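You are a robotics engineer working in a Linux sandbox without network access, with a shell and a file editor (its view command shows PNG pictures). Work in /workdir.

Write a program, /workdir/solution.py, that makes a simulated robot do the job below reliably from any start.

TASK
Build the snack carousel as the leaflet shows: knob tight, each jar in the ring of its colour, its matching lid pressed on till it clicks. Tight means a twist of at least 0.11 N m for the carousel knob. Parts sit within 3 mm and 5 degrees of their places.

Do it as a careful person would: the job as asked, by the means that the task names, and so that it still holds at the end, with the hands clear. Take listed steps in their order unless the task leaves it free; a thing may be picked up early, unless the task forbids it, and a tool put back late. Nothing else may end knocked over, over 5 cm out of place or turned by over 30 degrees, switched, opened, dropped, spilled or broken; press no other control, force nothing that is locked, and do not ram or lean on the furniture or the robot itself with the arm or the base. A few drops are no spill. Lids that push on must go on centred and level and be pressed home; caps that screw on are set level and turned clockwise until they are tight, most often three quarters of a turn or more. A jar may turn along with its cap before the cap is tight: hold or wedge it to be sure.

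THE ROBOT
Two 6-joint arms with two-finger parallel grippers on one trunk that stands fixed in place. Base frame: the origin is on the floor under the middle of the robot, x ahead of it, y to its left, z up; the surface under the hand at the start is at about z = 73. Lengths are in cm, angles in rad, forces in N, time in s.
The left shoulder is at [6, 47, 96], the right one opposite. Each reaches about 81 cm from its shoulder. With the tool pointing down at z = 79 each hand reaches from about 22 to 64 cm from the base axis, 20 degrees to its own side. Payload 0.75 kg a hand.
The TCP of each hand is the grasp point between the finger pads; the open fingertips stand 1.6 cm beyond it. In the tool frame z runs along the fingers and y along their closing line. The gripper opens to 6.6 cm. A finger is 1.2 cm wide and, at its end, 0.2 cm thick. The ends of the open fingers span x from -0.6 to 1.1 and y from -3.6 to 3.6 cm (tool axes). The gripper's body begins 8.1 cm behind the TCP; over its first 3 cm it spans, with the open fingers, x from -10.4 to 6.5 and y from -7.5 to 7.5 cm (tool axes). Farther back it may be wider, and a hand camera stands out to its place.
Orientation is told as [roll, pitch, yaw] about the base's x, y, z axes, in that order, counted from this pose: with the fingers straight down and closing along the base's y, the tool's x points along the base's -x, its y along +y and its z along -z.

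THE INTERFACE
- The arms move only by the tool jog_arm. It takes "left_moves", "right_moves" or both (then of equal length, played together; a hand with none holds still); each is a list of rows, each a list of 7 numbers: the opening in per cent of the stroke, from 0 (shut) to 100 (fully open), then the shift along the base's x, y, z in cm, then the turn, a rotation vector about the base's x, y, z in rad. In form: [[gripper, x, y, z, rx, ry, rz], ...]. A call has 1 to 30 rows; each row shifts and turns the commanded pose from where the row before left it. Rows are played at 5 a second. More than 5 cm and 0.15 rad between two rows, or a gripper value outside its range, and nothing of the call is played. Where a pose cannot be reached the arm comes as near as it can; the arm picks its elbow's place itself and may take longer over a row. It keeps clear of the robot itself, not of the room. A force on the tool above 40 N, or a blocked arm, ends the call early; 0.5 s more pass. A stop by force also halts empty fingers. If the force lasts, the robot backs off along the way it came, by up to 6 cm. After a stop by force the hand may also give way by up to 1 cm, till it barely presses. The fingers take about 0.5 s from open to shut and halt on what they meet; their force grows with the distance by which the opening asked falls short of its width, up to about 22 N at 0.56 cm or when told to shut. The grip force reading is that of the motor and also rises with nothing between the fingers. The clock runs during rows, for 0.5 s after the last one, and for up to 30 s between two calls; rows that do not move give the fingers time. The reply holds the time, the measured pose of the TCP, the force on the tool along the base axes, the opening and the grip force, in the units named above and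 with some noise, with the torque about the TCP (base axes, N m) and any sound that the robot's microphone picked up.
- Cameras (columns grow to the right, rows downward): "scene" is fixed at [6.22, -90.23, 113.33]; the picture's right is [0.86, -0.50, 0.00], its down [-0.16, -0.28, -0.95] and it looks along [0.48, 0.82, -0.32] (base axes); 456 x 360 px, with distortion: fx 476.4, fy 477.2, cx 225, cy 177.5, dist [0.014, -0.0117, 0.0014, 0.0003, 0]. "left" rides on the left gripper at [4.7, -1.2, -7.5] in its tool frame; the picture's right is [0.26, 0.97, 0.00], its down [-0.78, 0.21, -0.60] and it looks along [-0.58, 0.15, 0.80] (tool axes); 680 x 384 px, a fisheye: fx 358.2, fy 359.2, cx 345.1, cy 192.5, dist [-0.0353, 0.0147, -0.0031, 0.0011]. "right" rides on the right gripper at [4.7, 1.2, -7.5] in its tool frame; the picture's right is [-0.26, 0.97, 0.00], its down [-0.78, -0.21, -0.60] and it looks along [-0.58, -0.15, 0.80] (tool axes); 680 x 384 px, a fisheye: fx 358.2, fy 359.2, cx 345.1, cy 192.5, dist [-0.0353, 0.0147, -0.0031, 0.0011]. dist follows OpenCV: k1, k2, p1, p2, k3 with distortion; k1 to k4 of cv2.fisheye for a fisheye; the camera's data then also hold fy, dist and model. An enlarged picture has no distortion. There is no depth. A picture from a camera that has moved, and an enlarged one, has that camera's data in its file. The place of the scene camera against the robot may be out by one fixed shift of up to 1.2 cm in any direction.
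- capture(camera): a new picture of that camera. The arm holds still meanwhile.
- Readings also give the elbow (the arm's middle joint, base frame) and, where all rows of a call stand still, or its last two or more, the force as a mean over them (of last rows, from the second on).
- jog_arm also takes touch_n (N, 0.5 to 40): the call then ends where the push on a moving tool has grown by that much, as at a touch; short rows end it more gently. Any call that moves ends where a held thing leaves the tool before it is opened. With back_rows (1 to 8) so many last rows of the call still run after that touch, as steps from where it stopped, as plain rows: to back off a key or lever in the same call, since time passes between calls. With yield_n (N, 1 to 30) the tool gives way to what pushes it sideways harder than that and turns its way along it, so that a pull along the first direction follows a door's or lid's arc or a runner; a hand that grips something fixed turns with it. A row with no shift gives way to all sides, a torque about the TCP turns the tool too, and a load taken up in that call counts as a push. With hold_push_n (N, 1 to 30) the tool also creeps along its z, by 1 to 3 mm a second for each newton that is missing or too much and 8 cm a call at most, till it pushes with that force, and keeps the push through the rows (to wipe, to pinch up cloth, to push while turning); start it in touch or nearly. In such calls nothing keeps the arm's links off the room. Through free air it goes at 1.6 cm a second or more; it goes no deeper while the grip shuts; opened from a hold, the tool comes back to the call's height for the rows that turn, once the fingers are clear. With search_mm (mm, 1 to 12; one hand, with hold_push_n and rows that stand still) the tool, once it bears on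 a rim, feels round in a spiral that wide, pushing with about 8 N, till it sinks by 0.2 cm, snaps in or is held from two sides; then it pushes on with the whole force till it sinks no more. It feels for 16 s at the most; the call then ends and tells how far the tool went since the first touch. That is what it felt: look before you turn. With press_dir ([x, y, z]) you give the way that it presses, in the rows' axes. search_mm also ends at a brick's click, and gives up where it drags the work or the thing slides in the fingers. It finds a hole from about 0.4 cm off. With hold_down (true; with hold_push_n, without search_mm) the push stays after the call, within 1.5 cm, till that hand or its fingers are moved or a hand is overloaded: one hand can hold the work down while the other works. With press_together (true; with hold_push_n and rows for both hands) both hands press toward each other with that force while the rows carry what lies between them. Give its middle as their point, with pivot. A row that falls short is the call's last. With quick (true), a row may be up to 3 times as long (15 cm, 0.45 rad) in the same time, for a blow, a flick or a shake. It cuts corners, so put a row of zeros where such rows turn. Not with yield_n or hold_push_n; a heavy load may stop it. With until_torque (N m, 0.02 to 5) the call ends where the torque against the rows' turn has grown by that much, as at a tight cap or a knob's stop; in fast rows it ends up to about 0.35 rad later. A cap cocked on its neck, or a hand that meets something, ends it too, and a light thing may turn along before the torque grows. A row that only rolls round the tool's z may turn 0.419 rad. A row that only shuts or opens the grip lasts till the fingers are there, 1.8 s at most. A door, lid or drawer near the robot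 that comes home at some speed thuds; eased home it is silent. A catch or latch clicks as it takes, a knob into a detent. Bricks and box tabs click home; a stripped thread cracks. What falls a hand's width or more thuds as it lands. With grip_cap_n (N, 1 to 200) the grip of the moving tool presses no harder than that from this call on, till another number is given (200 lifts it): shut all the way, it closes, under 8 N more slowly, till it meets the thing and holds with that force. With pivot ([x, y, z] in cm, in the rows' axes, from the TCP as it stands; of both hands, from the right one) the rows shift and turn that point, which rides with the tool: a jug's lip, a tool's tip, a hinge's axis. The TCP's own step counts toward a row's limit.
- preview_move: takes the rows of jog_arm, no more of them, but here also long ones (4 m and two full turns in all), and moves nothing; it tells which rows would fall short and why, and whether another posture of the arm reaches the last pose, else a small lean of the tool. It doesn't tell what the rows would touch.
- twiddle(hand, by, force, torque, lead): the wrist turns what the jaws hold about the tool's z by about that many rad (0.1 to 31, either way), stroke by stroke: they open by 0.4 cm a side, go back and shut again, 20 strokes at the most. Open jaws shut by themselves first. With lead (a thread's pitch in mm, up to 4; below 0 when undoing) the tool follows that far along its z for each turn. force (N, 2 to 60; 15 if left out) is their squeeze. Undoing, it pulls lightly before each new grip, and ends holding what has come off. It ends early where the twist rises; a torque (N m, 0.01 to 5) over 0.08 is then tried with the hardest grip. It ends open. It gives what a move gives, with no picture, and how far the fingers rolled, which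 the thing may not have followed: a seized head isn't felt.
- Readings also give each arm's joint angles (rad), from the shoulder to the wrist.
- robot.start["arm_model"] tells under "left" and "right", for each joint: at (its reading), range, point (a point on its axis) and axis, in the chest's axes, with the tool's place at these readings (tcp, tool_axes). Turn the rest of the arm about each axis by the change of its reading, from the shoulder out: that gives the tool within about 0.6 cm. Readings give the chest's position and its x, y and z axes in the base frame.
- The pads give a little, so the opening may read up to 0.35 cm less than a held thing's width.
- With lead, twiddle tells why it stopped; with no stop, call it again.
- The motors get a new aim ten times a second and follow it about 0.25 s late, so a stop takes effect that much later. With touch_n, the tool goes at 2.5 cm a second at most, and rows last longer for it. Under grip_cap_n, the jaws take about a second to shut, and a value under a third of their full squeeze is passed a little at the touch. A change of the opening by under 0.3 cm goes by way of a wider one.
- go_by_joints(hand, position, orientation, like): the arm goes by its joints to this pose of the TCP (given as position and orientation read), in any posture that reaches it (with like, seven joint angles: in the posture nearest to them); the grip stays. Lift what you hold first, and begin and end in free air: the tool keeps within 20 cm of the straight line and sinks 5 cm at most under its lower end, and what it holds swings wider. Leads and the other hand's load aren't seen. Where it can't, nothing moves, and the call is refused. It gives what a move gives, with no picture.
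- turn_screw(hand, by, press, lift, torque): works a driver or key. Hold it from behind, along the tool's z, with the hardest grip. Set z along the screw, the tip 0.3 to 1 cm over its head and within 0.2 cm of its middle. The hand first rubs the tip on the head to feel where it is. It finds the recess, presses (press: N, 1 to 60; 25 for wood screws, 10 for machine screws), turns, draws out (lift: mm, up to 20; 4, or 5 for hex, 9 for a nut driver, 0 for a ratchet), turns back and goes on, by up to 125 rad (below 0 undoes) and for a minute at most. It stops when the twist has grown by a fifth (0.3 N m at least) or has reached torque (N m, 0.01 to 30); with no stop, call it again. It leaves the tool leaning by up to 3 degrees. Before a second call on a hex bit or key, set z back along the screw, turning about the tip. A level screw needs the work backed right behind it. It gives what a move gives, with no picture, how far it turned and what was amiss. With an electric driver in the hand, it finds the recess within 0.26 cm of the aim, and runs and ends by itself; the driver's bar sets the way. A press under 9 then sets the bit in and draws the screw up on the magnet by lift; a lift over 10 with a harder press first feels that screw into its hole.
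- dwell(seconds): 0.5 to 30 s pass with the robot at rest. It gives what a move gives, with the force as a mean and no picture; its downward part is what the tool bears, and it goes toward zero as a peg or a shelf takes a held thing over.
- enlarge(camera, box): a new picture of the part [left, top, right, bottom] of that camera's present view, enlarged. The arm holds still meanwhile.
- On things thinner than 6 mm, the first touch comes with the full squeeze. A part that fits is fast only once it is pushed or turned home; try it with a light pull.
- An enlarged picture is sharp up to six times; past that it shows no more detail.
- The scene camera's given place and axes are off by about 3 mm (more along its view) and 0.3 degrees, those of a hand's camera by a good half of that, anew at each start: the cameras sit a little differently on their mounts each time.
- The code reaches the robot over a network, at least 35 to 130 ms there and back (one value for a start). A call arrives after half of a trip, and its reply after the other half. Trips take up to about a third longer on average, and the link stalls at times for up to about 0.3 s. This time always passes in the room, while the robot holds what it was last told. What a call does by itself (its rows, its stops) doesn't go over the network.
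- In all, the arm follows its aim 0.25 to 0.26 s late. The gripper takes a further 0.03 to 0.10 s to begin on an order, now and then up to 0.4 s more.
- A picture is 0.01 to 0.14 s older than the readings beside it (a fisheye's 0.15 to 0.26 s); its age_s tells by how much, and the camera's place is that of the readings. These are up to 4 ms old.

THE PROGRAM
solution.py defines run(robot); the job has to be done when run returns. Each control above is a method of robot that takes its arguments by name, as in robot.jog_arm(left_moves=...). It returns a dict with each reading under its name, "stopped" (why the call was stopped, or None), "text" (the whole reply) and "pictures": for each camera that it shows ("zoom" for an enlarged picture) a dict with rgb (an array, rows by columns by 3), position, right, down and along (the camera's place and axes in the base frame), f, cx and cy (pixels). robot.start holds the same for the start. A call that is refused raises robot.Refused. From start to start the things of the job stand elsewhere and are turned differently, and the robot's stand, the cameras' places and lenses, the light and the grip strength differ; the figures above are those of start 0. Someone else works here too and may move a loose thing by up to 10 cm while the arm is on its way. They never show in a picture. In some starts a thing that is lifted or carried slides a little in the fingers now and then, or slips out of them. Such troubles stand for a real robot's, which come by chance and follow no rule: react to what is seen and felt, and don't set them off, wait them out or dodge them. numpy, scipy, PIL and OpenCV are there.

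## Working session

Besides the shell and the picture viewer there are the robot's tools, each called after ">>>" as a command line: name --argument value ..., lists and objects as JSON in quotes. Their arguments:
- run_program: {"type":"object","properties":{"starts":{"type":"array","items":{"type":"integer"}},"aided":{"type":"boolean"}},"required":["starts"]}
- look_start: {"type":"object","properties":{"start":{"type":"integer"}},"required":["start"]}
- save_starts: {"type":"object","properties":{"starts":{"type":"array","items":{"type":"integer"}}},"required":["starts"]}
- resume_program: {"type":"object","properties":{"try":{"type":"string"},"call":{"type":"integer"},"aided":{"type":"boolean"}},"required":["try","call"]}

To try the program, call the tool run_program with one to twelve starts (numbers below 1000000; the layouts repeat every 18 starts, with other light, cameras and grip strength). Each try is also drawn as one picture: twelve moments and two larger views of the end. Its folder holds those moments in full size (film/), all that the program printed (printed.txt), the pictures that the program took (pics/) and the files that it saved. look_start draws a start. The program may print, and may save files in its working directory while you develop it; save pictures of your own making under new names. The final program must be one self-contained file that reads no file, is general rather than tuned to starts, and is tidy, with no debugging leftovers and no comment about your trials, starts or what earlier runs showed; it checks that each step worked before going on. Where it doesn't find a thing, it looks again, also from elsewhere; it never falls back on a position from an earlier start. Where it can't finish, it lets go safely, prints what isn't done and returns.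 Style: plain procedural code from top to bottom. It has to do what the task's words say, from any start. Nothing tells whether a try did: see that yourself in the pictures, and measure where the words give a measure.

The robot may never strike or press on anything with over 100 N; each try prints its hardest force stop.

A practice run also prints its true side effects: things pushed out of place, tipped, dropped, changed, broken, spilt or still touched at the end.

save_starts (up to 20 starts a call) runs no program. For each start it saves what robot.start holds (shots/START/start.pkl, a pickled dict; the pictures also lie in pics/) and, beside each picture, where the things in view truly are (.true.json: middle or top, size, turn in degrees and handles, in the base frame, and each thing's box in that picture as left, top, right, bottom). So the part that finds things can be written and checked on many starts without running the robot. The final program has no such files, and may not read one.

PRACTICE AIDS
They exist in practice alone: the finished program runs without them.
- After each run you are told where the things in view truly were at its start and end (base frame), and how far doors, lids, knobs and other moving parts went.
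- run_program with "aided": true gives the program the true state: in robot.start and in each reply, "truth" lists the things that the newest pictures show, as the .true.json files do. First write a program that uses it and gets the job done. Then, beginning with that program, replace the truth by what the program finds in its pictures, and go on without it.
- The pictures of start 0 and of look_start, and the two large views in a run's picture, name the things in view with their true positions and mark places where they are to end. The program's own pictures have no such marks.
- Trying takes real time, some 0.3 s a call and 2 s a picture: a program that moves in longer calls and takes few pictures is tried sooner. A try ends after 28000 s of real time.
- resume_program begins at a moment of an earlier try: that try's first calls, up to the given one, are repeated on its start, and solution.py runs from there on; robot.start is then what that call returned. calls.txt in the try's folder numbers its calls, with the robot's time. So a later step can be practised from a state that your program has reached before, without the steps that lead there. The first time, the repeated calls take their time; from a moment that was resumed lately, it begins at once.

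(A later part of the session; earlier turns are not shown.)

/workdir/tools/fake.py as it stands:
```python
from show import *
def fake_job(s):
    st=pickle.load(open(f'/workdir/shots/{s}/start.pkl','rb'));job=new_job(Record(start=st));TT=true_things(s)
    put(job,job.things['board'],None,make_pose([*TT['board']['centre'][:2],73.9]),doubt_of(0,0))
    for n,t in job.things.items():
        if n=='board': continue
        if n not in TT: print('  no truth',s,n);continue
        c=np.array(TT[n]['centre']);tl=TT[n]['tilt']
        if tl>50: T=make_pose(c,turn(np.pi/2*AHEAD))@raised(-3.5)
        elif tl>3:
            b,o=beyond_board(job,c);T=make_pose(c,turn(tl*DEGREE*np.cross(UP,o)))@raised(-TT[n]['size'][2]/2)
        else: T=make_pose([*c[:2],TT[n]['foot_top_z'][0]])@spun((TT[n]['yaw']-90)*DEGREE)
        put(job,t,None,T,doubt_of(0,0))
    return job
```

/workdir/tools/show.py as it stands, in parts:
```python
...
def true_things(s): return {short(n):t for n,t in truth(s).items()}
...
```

>>> run_program --starts '[15,0,10]' --aided true

```text
start 15: the program ran to its end; ended at 1503 s after 708 calls; force stops 0; side effects: none; picture: runs/025_start15/film.png
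truly, at the start (base frame, cm): carousel base middle [47.0, 0.0, 81.0], turned -90.0 degrees; bearing ring middle [28.0, 39.5, 74.0], turned 138.0 degrees; carousel turntable middle [48.0, 24.5, 75.8], turned -65.0 degrees; carousel column middle [23.4, 30.1, 76.0], turned -177.0 degrees; red snack jar middle [51.2, -32.2, 77.4], turned 147.0 degrees; yellow snack jar middle [28.7, 7.8, 77.4], turned 38.0 degrees; green snack jar middle [72.2, -23.0, 76.5], turned -163.0 degrees; blue snack jar middle [39.1, -46.9, 76.5], turned 26.0 degrees; purple snack jar middle [51.2, -42.9, 76.5], turned -73.0 degrees; carousel knob middle [27.3, 19.5, 75.5], turned -174.0 degrees; red jar lid middle [30.1, -6.7, 75.2], turned 119.0 degrees; yellow jar lid middle [27.1, -30.0, 75.2], turned -88.0 degrees; green jar lid middle [48.1, -19.6, 75.2], turned -107.0 degrees; blue jar lid middle [68.5, -37.4, 74.3], turned 132.0 degrees; purple jar lid middle [35.3, -20.8, 75.2], turned 83.0 degrees; carousel board middle [43.5, 0.0, 73.4], turned -90.0 degrees
truly, at the end (base frame, cm): carousel base middle [47.1, 0.0, 81.0], turned -90.0 degrees; carousel turntable middle [47.1, 0.0, 78.6], turned 28.0 degrees; carousel column middle [47.1, 0.1, 83.6], turned -17.0 degrees; red snack jar middle [50.4, -6.0, 80.9], turned -161.0 degrees; yellow snack jar middle [53.9, 1.4, 80.7], turned -103.0 degrees; green snack jar middle [48.0, 6.9, 80.5], turned 78.0 degrees; blue snack jar middle [40.8, 3.1, 80.6], turned -35.0 degrees; purple snack jar middle [42.3, -4.9, 80.8], turned 63.0 degrees; carousel knob middle [28.3, 23.7, 75.5], turned -179.0 degrees; red jar lid middle [50.4, -5.9, 84.7], turned -145.0 degrees; yellow jar lid middle [53.8, 1.5, 84.6], turned 36.0 degrees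; green jar lid middle [47.9, 7.1, 84.4], turned 36.0 degrees; blue jar lid middle [40.8, 3.2, 84.4], turned -130.0 degrees; purple jar lid middle [42.2, -4.8, 84.7], turned 95.0 degrees
< bring_over misfit [0.04 1.36 0.09] lag 0.01 snap err [ 0.   -0.05 -0.04] tilt 2
  look 615 r reli bo tu yeli yeja blja kn | miss []
< ease_down misfit [0.05 0.03 0.95] lag -0.20  err [-0.02  0.   -0.07] tilt 2
< press_on misfit [ 0.25 -0.27  1.32] lag -0.50 snap err [-0.1   0.05 -0.27] tilt 2
  look 625 r bo tu reli yeli yeja grja blja puja | miss ['knob']
< check_seated misfit [ 0.06 -0.04  0.24] lag 0.03 snap err [-0.1   0.02  0.06] tilt 2
> advance @625 
> turn_turntable @625 right 108.0
  look 627 r bo tu reja | miss ['knob']
> view_carousel @631 right
  look 634 r bo tu reli yeli grli reja yeja blja co | miss ['knob']
  look 636 r bo tu puja | miss ['knob']
> view_carousel @639 right
  look 642 r bo tu reli yeli grli reja grja blja puja co | miss ['knob']
  look 644 r bo tu puja | miss ['knob']
> view_carousel @647 right
  look 650 r bo tu reli yeli grli reja grja blja puja co | miss ['knob']
> take @650 right purple lid [40.  5.]
  look 652 r bo ba tu puli reja | miss ['knob']
  look 654 r bo tu puli | miss ['knob']
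> advance @657 
> bring_over @657 right 50.0
  look 659 r puli bo ba tu reli yeli reja blja puja co kn | miss []
  look 661 r puli bo tu yeli reja blja puja co kn | miss []
< bring_over misfit [0.06 1.44 0.17] lag -0.01 snap err [ 0.11  0.01 -0.07] tilt 3
  look 667 r puli bo tu yeli reja blja puja co | miss []
< ease_down misfit [0.04 0.02 0.25] lag -0.09  err [-0.03 -0.04 -0.08] tilt 3
< press_on misfit [ 0.24 -0.31  0.82] lag -0.41 snap err [-0.11 -0.05 -0.3 ] tilt 1
  look 676 r bo tu reli yeli grli blli puli reja yeja blja co kn | miss []
< check_seated misfit [ 0.01 -0.03  0.22] lag 0.01 snap err [-0.    0.   -0.04] tilt 2
> advance @676 
   believed [ 65.89 -35.91  74.34] tilt 0 true [65.7, -35.9, 74.3] 0
> take @676 right blue lid [-40.  20.]
  look 678 r blli | miss []
  look 680 r blli | miss []
> advance @684 
> bring_over @684 right 60.0
  look 687 r blli bo ba tu reli yeli puli yeja co | miss ['knob']
  look 689 r blli bo tu reli yeli puli co | miss ['knob']
< bring_over misfit [0.03 1.38 0.16] lag -0.02 snap err [-0.01 -0.06 -0.02] tilt 2
  look 698 r blli bo tu reli puli co | miss ['knob']
< ease_down misfit [0.06 0.07 0.18] lag -0.07  err [-0.01 -0.08  0.07] tilt 1
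< press_on misfit [ 0.15 -0.11  0.5 ] lag -0.24 snap err [-0.11 -0.12 -0.11] tilt 2
  look 707 r bo tu reli yeli grli blli puli yeja grja co | miss ['knob']
< check_seated misfit [ 0.02 -0.02  0.45] lag 0.03 snap err [-0.02 -0.02  0.08] tilt 2
Not done: knob.

start 0: the program ran to its end; ended at 1541 s after 770 calls; force stops 0; side effects: none; picture: runs/025_start0/film.png
truly, at the start (base frame, cm): carousel base middle [47.0, 0.0, 81.0], turned -90.0 degrees; bearing ring middle [28.8, -2.6, 74.3], turned 178.0 degrees; carousel turntable middle [48.0, 24.5, 75.8], turned -65.0 degrees; carousel column middle [29.5, 22.6, 76.9], turned 38.0 degrees; red snack jar middle [56.7, -21.2, 77.4], turned -23.0 degrees; yellow snack jar middle [72.6, -31.0, 76.5], turned 151.0 degrees; green snack jar middle [58.0, -44.8, 76.5], turned -94.0 degrees; blue snack jar middle [46.5, -21.4, 77.4], turned 105.0 degrees; purple snack jar middle [58.4, -33.7, 77.4], turned -86.0 degrees; carousel knob middle [30.8, 34.0, 75.5], turned 76.0 degrees; red jar lid middle [34.5, -24.2, 75.2], turned 13.0 degrees; yellow jar lid middle [46.6, -29.8, 75.2], turned 112.0 degrees; green jar lid middle [36.2, -35.2, 75.2], turned -108.0 degrees; blue jar lid middle [41.3, -44.6, 74.3], turned 83.0 degrees; purple jar lid middle [35.0, -16.4, 75.2], turned 177.0 degrees; carousel board middle [43.5, 0.0, 73.4], turned -90.0 degrees
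truly, at the end (base frame, cm): carousel base middle [47.4, 0.0, 81.0], turned -91.0 degrees; carousel turntable middle [47.4, 0.0, 78.6], turned -38.0 degrees; carousel column middle [47.4, 0.0, 83.6], turned 178.0 degrees; red snack jar middle [43.1, -5.4, 80.8], turned 162.0 degrees; yellow snack jar middle [51.2, -5.7, 80.9], turned -131.0 degrees; green snack jar middle [54.1, 1.9, 80.7], turned -27.0 degrees; blue snack jar middle [47.6, 6.9, 80.5], turned -30.0 degrees; purple snack jar middle [40.8, 2.5, 80.6], turned -83.0 degrees; carousel knob middle [47.4, 0.0, 88.4], turned 168.0 degrees; red jar lid middle [43.0, -5.3, 84.7], turned 43.0 degrees; yellow jar lid middle [51.1, -5.6, 84.7], turned -80.0 degrees; green jar lid middle [54.1, 2.0, 84.6], turned 36.0 degrees; blue jar lid middle [47.6, 7.1, 84.4], turned 15.0 degrees; purple jar lid middle [40.8, 2.6, 84.4], turned 92.0 degrees
  look 664 r bo tu reli blli puli | miss []
  look 666 r bo tu reli blli puli | miss []
> advance @670 
> bring_over @670 right 40.0
  look 672 r puli bo tu grli grja | miss []
  look 674 r puli bo tu grli grja puja | miss []
< bring_over misfit [0.13 1.5  0.21] lag 0.01 snap err [ 0.06 -0.05 -0.01] tilt 2
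  look 683 r puli bo tu grli grja | miss []
< ease_down misfit [0.09 0.26 0.38] lag 0.07  err [ 0.04 -0.02 -0.04] tilt 2
< press_on misfit [ 0.3  -0.33  1.07] lag -0.52 snap err [ 0.09 -0.1  -0.33] tilt 2
  look 693 r bo tu grli puli reja grja co | miss []
< check_seated misfit [ 0.01 -0.01  0.16] lag -0.01 snap err [0.07 0.   0.08] tilt 2
> advance @693 
   believed [ 42.84 -42.89  74.35] tilt 0 true [43.2, -42.7, 74.3] 0
> take @693 right blue lid [20.  5.]
  look 695 r blli | miss []
  look 697 r blli | miss []
> advance @701 
> bring_over @701 right 50.0
  look 703 r blli bo tu yeli puli yeja blja puja | miss []
  look 705 r blli bo tu yeli puli yeja blja puja | miss []
< bring_over misfit [0.11 1.25 0.22] lag -0.00 snap err [-0.02  0.03 -0.05] tilt 2
  look 714 r blli bo tu yeli puli yeja blja puja | miss []
< ease_down misfit [0.04 0.01 0.37] lag -0.16  err [ 0.02  0.01 -0.1 ] tilt 2
< press_on misfit [ 0.21 -0.19  0.84] lag -0.36 snap err [-0.01 -0.07 -0.09] tilt 2
  look 724 r bo tu yeli blli puli yeja grja puja | miss []
< check_seated misfit [ 0.02 -0.03  0.18] lag 0.01 snap err [-0.04  0.01 -0.03] tilt 2
> advance @724 
> turn_turntable @724 right -110.0
  look 726 r bo tu puja | miss []
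> view_carousel @729 right
  look 732 r bo tu yeli grli blli puli reja yeja grja puja co kn | miss []
  look 734 r bo tu puja | miss []
> view_carousel @737 right
  look 740 r bo tu yeli blli puli reja yeja grja co kn | miss []
> take @740 right red lid [20.  5.]
  look 742 r bo reli | miss []
  look 744 r bo reli | miss []
> advance @749 
> bring_over @749 right 50.0
  look 751 r reli bo tu grli puli reja puja kn | miss []
  look 753 r reli bo tu grli puli reja grja puja co kn | miss []
< bring_over misfit [0.05 1.41 0.21] lag -0.00 snap err [ 0.01 -0.02  0.  ] tilt 2
  look 759 r reli bo tu grli reja grja puja co kn | miss []
< ease_down misfit [0.04 0.04 0.2 ] lag -0.07  err [-0.02 -0.01 -0.06] tilt 2
< press_on misfit [ 0.31 -0.34  0.59] lag -0.45 snap err [-0.1  -0.11 -0.33] tilt 2
  look 769 r bo tu reli grli puli yeja grja puja co kn | miss []
< check_seated misfit [ 0.01 -0.03  0.19] lag -0.00 snap err [ 0.06  0.01 -0.03] tilt 2
The carousel is built.

start 10: the program ran to its end; ended at 1430 s after 753 calls; force stops 0; side effects: none; picture: runs/025_start10/film.png
truly, at the start (base frame, cm): carousel base middle [47.0, 0.0, 81.0], turned -90.0 degrees; bearing ring middle [28.1, 18.5, 74.3], turned -113.0 degrees; carousel turntable middle [49.5, 28.8, 75.8], turned 176.0 degrees; carousel column middle [33.1, 5.3, 76.9], turned 25.0 degrees; red snack jar middle [36.4, -36.6, 77.4], turned -94.0 degrees; yellow snack jar middle [27.9, -28.7, 77.4], turned -100.0 degrees; green snack jar middle [65.1, -25.9, 76.5], turned -92.0 degrees; blue snack jar middle [47.3, -25.2, 77.4], turned -78.0 degrees; purple snack jar middle [51.1, -33.8, 77.4], turned -31.0 degrees; carousel knob middle [28.8, 28.1, 75.5], turned -6.0 degrees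; red jar lid middle [27.9, -5.9, 75.2], turned -113.0 degrees; yellow jar lid middle [36.0, -26.6, 75.2], turned 75.0 degrees; green jar lid middle [49.3, -45.2, 74.3], turned 132.0 degrees; blue jar lid middle [68.5, -40.9, 74.3], turned 7.0 degrees; purple jar lid middle [28.8, -17.8, 75.2], turned -110.0 degrees; carousel board middle [43.5, 0.0, 73.4], turned -90.0 degrees
truly, at the end (base frame, cm): carousel base middle [46.4, 0.1, 81.0], turned -94.0 degrees; carousel turntable middle [46.4, 0.1, 78.6], turned 69.0 degrees; carousel column middle [35.4, 3.9, 76.9], turned 36.0 degrees; red snack jar middle [53.0, -2.3, 80.7], turned 42.0 degrees; yellow snack jar middle [50.8, 5.6, 80.5], turned 93.0 degrees; green snack jar middle [72.6, -23.3, 75.7], turned -87.0 degrees; blue snack jar middle [39.6, -1.6, 80.8], turned -112.0 degrees; purple snack jar middle [46.0, -6.9, 80.9], turned 75.0 degrees; carousel knob middle [46.4, 0.1, 88.4], turned 97.0 degrees; red jar lid middle [53.0, -2.2, 84.6], turned 22.0 degrees; yellow jar lid middle [50.8, 5.7, 84.4], turned -124.0 degrees; green jar lid middle [55.4, -29.8, 75.2], turned -158.0 degrees; blue jar lid middle [39.6, -1.5, 84.7], turned 93.0 degrees; purple jar lid middle [46.0, -6.8, 84.8], turned -59.0 degrees
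6  err [-0.04  0.01 -0.03] tilt 2
< press_on misfit [ 0.26 -0.32  0.97] lag -0.46 snap err [ 0.04 -0.07 -0.22] tilt 2
  look 620 r bo tu reli yeli blli puli grja puja co | miss []
< check_seated misfit [ 0.03 -0.03  0.15] lag 0.02 snap err [ 0.04 -0.06  0.06] tilt 2
> advance @620 
> turn_turntable @620 right 139.0
  look 622 r bo tu reja grja co | miss []
> view_carousel @625 right
  look 628 r bo ba tu reli yeli puli reja grja blja puja co kn | miss []
  look 630 r bo tu grja puja co | miss []
> view_carousel @633 right
  look 636 r bo ba tu reli yeli puli reja yeja grja blja puja kn | miss []
  look 638 r bo ba tu puja | miss []
> view_carousel @641 right
  look 644 r bo tu reli yeli puli yeja grja blja puja co kn | miss []
   believed [ 68.13 -36.11  74.35] tilt 0 true [68.2, -36.0, 74.3] 0
> take @644 right blue lid [-30.  25.]
  look 646 r blli grja | miss []
  look 648 r blli grja | miss []
> advance @651 
> bring_over @651 right 50.0
  look 653 r blli bo tu reli yeli puli reja grja puja | miss []
  look 655 r blli bo tu yeli puli reja grja puja | miss []
< bring_over misfit [0.08 1.41 0.21] lag 0.00 snap err [ 0.01 -0.04  0.01] tilt 2
  look 661 r blli bo tu yeli puli grja puja co | miss []
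< ease_down misfit [0.08 0.2  1.61] lag -0.02  err [ 0.03 -0.01 -0.  ] tilt 2
< press_on misfit [ 0.31 -0.37  1.65] lag -0.58 snap err [-0.09 -0.1  -0.27] tilt 1
  look 672 r bo tu yeli blli puli reja yeja grja puja | miss []
< check_seated misfit [ 0.03 -0.03  0.14] lag 0.03 snap err [-0.04  0.01 -0.04] tilt 2
> advance @672 
> take @672 right green lid [0. 0.]
  look 674 r grli | miss []
  look 676 r grli | miss []
> set_aside @679 right
  look 681 r grli grja | miss []
> advance @687 
> take @687 right green lid [70.  0.]
  look 689 r bo grli | miss []
  look 691 r bo grli | miss []
> set_aside @694 right
  look 696 r grli grja | miss []
> advance @702 
> take @702 right green lid [-60.   0.]
  look 704 r bo grli grja | miss []
  look 706 r bo grli | miss []
> set_aside @710 right
  look 712 r grli grja | miss []
> advance @718 
> take @718 right green lid [130.   0.]
  look 720 r bo ba tu grli grja | miss []
  look 722 r bo ba grli grja | miss []
> set_aside @726 right
  look 729 r grli grja | miss []
> advance @735 
> take @735 right green lid [-110.    0.]
  look 737 r bo grli | miss []
  look 739 r bo grli | miss []
> set_aside @743 right
  look 746 r grli grja | miss []
!! GAVE UP the green lid could not be fitted
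Not done: column, green jar, green lid.
```

```bash
cd /workdir; for s in 15 0 10; do echo == $s; grep -E "^!!|Setback|believed|Giving" runs/025_start$s/printed.txt | cut -c1-150; done
```

```text
== 15
!! dropped bearing from [32.17 35.77 85.01] call 68
Setback: the bearing slipped out of the fingers.
   believed [29.7  39.2  74.05] tilt 16 true [29.4, 38.9, 74.1] 16
!! dropped column from [30.41 26.06 84.93] call 145
Setback: the column slipped out of the fingers.
   believed [23.48 32.46 74.23] tilt 90 true [23.4, 32.2, 74.1] 90
   believed [53.67 26.16 76.89] tilt 0 true [53.5, 25.8, 76.9] 180
!! dropped knob from [31.88 16.05 85.38] call 224
Setback: the knob slipped out of the fingers.
   believed [28.38 23.7  75.55] tilt 0 true [28.3, 23.7, 75.5] 180
Setback: the knob is not where it should be.
   believed [28.38 23.74 75.54] tilt 0 true [28.3, 23.7, 75.5] 180
Setback: the knob is not where it should be.
   believed [28.38 23.72 75.54] tilt 0 true [28.3, 23.7, 75.5] 180
Setback: the knob is not where it should be.
   believed [28.38 23.73 75.54] tilt 0 true [28.3, 23.7, 75.5] 180
Setback: the knob is not where it should be.
!! GAVE UP the knob could not be fitted
!! dropped red jar from [ 50.81 -23.86  84.4 ] call 314
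Setback: the red jar slipped out of the fingers.
!! dropped yellow jar from [36.29  4.19 87.3 ] call 328
Setback: the yellow jar slipped out of the fingers.
   believed [ 51.56 -29.09  77.44] tilt 0 true [51.3, -29.2, 77.4] 0
   believed [32.03  6.3  77.45] tilt 0 true [31.9, 6.1, 77.4] 0
!! dropped green lid from [ 47.71 -11.2   87.86] call 491
Setback: the green lid slipped out of the fingers.
!! dropped blue lid from [ 66.96 -28.3   84.67] call 507
Setback: the blue lid slipped out of the fingers.
!! dropped yellow lid from [ 31.26 -23.67  86.14] call 521
Setback: the yellow lid slipped out of the fingers.
   believed [ 48.31 -15.36  75.23] tilt 0 true [48.1, -15.5, 75.2] 0
   believed [ 29.24 -27.14  75.25] tilt 0 true [29.0, -27.2, 75.2] 0
   believed [ 65.89 -35.91  74.34] tilt 0 true [65.7, -35.9, 74.3] 0
== 0
!! dropped bearing from [34.9  -2.9  86.91] call 30
Setback: the bearing slipped out of the fingers.
   believed [30.51 -3.13 74.35] tilt 0 true [30.9, -3.0, 74.3] 0
!! dropped column from [33.66 15.54 86.67] call 104
Setback: the column slipped out of the fingers.
   believed [31.35 19.06 76.87] tilt 0 true [31.7, 19.1, 76.9] 0
!! dropped knob from [35.78 27.79 86.58] call 144
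Setback: the knob slipped out of the fingers.
   believed [32.41 32.08 75.54] tilt 0 true [32.8, 32.0, 75.5] 0
!! dropped green jar from [ 58.7  -36.26  84.46] call 337
Setback: the green jar slipped out of the fingers.
!! dropped red jar from [ 53.92 -13.68  87.83] call 353
Setback: the red jar slipped out of the fingers.
   believed [ 50.96 -25.32  76.64] tilt 89 true [51.4, -25.2, 76.6] 90
   believed [ 50.92 -42.33  75.65] tilt 89 true [51.2, -42.1, 75.7] 90
   believed [ 53.04 -19.46  77.41] tilt 0 true [53.3, -19.3, 77.4] 0
!! dropped green lid from [ 39.63 -30.16  86.1 ] call 554
Setback: the green lid slipped out of the fingers.
!! dropped yellow lid from [ 48.35 -22.1   87.11] call 568
Setback: the yellow lid slipped out of the fingers.
   believed [ 37.58 -33.5   75.25] tilt 0 true [38.0, -33.3, 75.2] 0
!! dropped blue lid from [ 45.43 -39.49  84.91] call 610
Setback: the blue lid slipped out of the fingers.
   believed [ 47.97 -25.74  75.25] tilt 0 true [48.3, -25.6, 75.2] 0
   believed [ 42.84 -42.89  74.35] tilt 0 true [43.2, -42.7, 74.3] 0
== 10
!! dropped bearing from [33.2  14.63 85.79] call 30
Setback: the bearing slipped out of the fingers.
   believed [30.32 16.97 74.33] tilt 0 true [30.5, 16.6, 74.3] 0
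!! dropped column from [38.36  2.89 86.95] call 109
Setback: the column slipped out of the fingers.
Setback: no hand can take the column.
Setback: the left hand has no view of the column.
Setback: no hand can take the column.
Setback: the left hand has no view of the column.
!! GAVE UP the column could not be fitted
!! dropped knob from [33.8  21.79 86.44] call 128
Setback: the knob slipped out of the fingers.
   believed [30.97 25.89 75.54] tilt 0 true [31.0, 25.6, 75.5] 0
!! dropped green jar from [ 59.55 -18.24  84.2 ] call 345
Setback: the green jar slipped out of the fingers.
!! dropped yellow jar from [ 32.12 -21.55  86.18] call 359
Setback: the yellow jar slipped out of the fingers.
   believed [ 30.   -25.21  77.4 ] tilt 0 true [30.1, -25.4, 77.4] 0
Setback: no hand can take the green jar.
Setback: no hand can take the green jar.
Setback: no hand can take the green jar.
Setback: no hand can take the green jar.
!! GAVE UP the green jar could not be fitted
!! dropped red lid from [35.93 -4.56 87.76] call 485
Setback: the red lid slipped out of the fingers.
!! dropped purple lid from [ 33.26 -10.99  86.22] call 503
Setback: the purple lid slipped out of the fingers.
!! dropped blue lid from [ 67.34 -31.57  85.15] call 517
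Setback: the blue lid slipped out of the fingers.
   believed [ 30.61 -15.02  75.24] tilt 0 true [30.7, -15.1, 75.2] 0
   believed [31.48 -4.88 75.24] tilt 0 true [31.6, -5.0, 75.2] 0
   believed [ 68.13 -36.11  74.35] tilt 0 true [68.2, -36.0, 74.3] 0
!! GAVE UP the green lid could not be fitted
```

```bash
cd /workdir && export OMP_NUM_THREADS=1; grep -n -A22 "dropped column" runs/025_start10/printed.txt | cut -c1-120; cat tools/ov.py; cd tools; python3 ov.py 025_start10 113 116
```

```text
57:!! dropped column from [38.36  2.89 86.95] call 109
58-Setback: the column slipped out of the fingers.
59-> recover @110
60-> view_carousel @111 left
61-  look 114 l bo ba tu reli grli blli grja blja puja | miss ['column']
62-> advance @114 
63-  look 116 l bo | miss ['column']
64-  look 118 l bo tu co | miss []
65-Setback: no hand can take the column.
66-> recover @118
67-Setback: the left hand has no view of the column.
68-> advance @118 
69-Setback: no hand can take the column.
70-> recover @118
71-Setback: the left hand has no view of the column.
72-!! GAVE UP the column could not be fitted
73-> advance @119 
74-> take @119 left knob [40. 20.]
75-  look 121 l bo kn | miss []
76-  look 123 l bo kn | miss []
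77-> advance @126 
78-> bring_over @126 left -10.0
79-!! dropped knob from [33.8  21.79 86.44] call 128
"""ov.py run calls... [-c cols] [-s scale] [-raw]: overlays of looks of a dev run -> tmp/a.png"""
from show import *
import glob
a=sys.argv[1:];opt={'-c':2,'-s':1.0}
for k in opt:
    if k in a: i=a.index(k);opt[k]=float(a[i+1]);del a[i:i+2]
raw='-raw' in a;a=[x for x in a if x!='-raw']
run=glob.glob('/workdir/runs/'+a[0]+'*')[0];ims=[]
for n in a[1:]:
    job=pickle.load(open(f'{run}/jobs/at{n}.pkl','rb'));pre=pickle.load(open(f'{run}/jobs/pre{n}.pkl','rb'));hand,shot,wanted,tr=pickle.load(open(f'{run}/jobs/shot{n}.pkl','rb'))
    seen=[k for k,t in job.things.items() if t.sightings>pre.things[k].sightings]
    im=cv2.resize(shot['rgb'][:,:,::-1],None,fx=opt['-s'],fy=opt['-s']) if raw else overlay(job,job.arms[hand],shot,seen,opt['-s'])
    im=np.ascontiguousarray(im);cv2.putText(im,n,(4,16),0,.55,(0,255,255),2);ims.append(im)
mont(ims,'/workdir/tmp/a.png',int(opt['-c']),1)Traceback (most recent call last):
  File "/workdir/tools/ov.py", line 10, in <module>
    job=pickle.load(open(f'{run}/jobs/at{n}.pkl','rb'));pre=pickle.load(open(f'{run}/jobs/pre{n}.pkl','rb'));hand,shot,wanted,tr=pickle.load(open(f'{run}/jobs/shot{n}.pkl','rb'))
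                    ~~~~^^^^^^^^^^^^^^^^^^^^^^^^^^^^^^
FileNotFoundError: [Errno 2] No such file or directory: '/workdir/runs/025_start10/jobs/at113.pkl'
```

```bash
cd /workdir/tools && export OMP_NUM_THREADS=1; grep -n -A12 "dropped knob" ../runs/025_start15/printed.txt | cut -c1-120;grep -B12 -m1 "no hand can take the green" ../runs/025_start10/printed.txt | cut -c1-120; python3 ov.py 025_start10 114 116 118 -c 3 -s 0.9
```

```text
113:!! dropped knob from [31.88 16.05 85.38] call 224
114-Setback: the knob slipped out of the fingers.
115-> recover @225
116-> advance @226 
117-  look 229 l bo ba tu reli yeli grli blli puli reja yeja grja blja puja co | miss ['knob']
118-  look 231 l bo tu reli yeja | miss ['knob']
119-  look 233 l bo tu yeja co | miss ['knob']
120-  look 235 l bo tu | miss ['knob']
121-  look 237 l bo ba tu | miss ['knob']
122-  look 239 l bo ba tu reli yeli grli puli yeja | miss ['knob']
123-  look 242 r bo tu grja | miss ['knob']
124-  look 245 l bo yeja | miss ['green jar', 'knob']
125-  look 247 l bo ba tu reli puli yeja | miss ['green jar', 'knob']
  look 447 r bo yeli blli puli reja grja | miss []
  look 449 r bo yeli blli reja | miss []
> advance @452 
> bring_over @452 right 80.0
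  look 454 r reja bo ba tu blja puja kn | miss []
  look 456 r reja bo ba tu blja | miss []
< bring_over misfit [0.08 1.47 0.11] lag 0.01  err [ 0.07 -0.12  0.19] tilt 1
  look 463 r reja bo ba tu blja | miss []
< ease_down misfit [0.07 0.18 0.3 ] lag 0.11  err [-0.03 -0.01  0.22] tilt 1
  look 466 r bo ba tu reja yeja blja puja kn | miss []
< check_seated misfit [ 0.05 -0.08  1.48] lag 0.03  err [ 0.06 -0.03 -0.1 ] tilt 2
> advance @466 
Setback: no hand can take the green jar.
```

View /workdir/tmp/a.png

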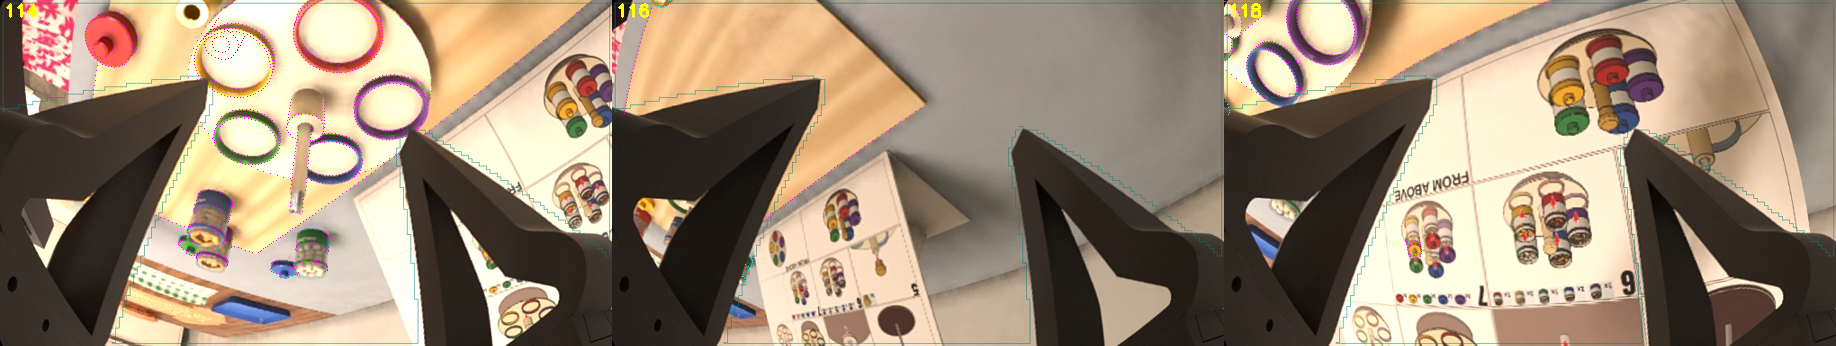

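```bash
cd /workdir/tools && export OMP_NUM_THREADS=1; cat > /tmp/t.py <<'E'
import sys; sys.path.insert(0,'/workdir/tools')
from fake import *
for s in range(18):
    TT=true_things(s);b=np.array(TT['board']['centre'])
    print(s,b[:2],TT['board']['yaw'],[(n,(np.array(t['centre'])-b)[:2].round().tolist()) for n,t in TT.items() if t['centre'][0]-b[0]>17])
E
python3 /tmp/t.py; grep -n -A40 "dropped knob" ../runs/025_start15/printed.txt | cut -c1-100 | tail -28
```

```text
0 [43.5  0. ] -90.0 [('yellow jar', [29.0, -31.0])]
1 [43.5  0. ] -90.0 [('blue jar', [26.0, -23.0])]
2 [38.5  5. ] -90.0 []
3 [48.5  0. ] -90.0 [('yellow jar', [28.0, -33.0])]
4 [48.5  5. ] -90.0 []
5 [43.5  0. ] -90.0 [('purple jar', [30.0, -26.0])]
6 [48.5  5. ] -90.0 [('blue lid', [23.0, -33.0])]
7 [43.5  0. ] -90.0 [('red jar', [18.0, -46.0]), ('blue jar', [25.0, -31.0])]
8 [43.5  0. ] -90.0 [('red jar', [32.0, -33.0]), ('blue lid', [23.0, -28.0])]
9 [43.5  0. ] -90.0 [('red jar', [23.0, -30.0])]
10 [43.5  0. ] -90.0 [('green jar', [22.0, -26.0]), ('blue lid', [25.0, -41.0])]
11 [43.5  0. ] -90.0 []
12 [48.5  5. ] -90.0 [('red jar', [28.0, -27.0])]
13 [43.5  0. ] -90.0 []
14 [48.5  5. ] -90.0 []
15 [43.5  0. ] -90.0 [('green jar', [29.0, -23.0]), ('blue lid', [25.0, -37.0])]
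16 [43.5  0. ] -90.0 [('yellow jar', [26.0, -26.0]), ('purple jar', [23.0, -35.0])]
17 [48.5  5. ] -90.0 [('blue jar', [24.0, -29.0])]
126-  look 249 l bo tu | miss ['green jar', 'knob']
127-  look 251 l bo tu co kn | miss ['green jar']
128-   believed [28.38 23.7  75.55] tilt 0 true [28.3, 23.7, 75.5] 180
129-> take @251 left knob [30. 25.]
130-  look 253 l bo | miss ['green jar', 'knob']
131-Setback: the knob is not where it should be.
132-> recover @253
133-> advance @253 
134-  look 256 l bo reli yeja | miss ['green jar', 'knob']
135-  look 258 l bo ba tu reli yeli puli yeja | miss ['green jar', 'knob']
136-  look 260 l bo tu yeja co | miss ['green jar', 'knob']
137-  look 262 l bo yeja | miss ['green jar', 'knob']
138-  look 264 l bo tu | miss ['green jar', 'knob']
139-  look 266 l bo ba tu reli puli yeja kn | miss ['green jar']
140-   believed [28.38 23.74 75.54] tilt 0 true [28.3, 23.7, 75.5] 180
141-> take @266 left knob [90. 25.]
142-  look 269 l bo | miss ['green jar', 'knob']
143-Setback: the knob is not where it should be.
144-> recover @269
145-> advance @269 
146-  look 272 l bo tu | miss ['green jar', 'knob']
147-  look 274 l bo ba tu grli | miss ['green jar', 'knob']
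148-  look 276 l bo tu reli yeli puli yeja | miss ['green jar', 'knob']
149-  look 278 l bo tu reli yeli grli blli puli reja yeja blja puja | miss ['green jar', 'knob']
150-  look 280 l bo tu yeja | miss ['green jar', 'knob']
151-  look 282 l bo tu reli yeja | miss ['green jar', 'knob']
152-  look 286 r bo tu blli | miss ['green jar', 'knob']
153-  look 288 r bo tu grli reja grja puja | miss ['knob']
```

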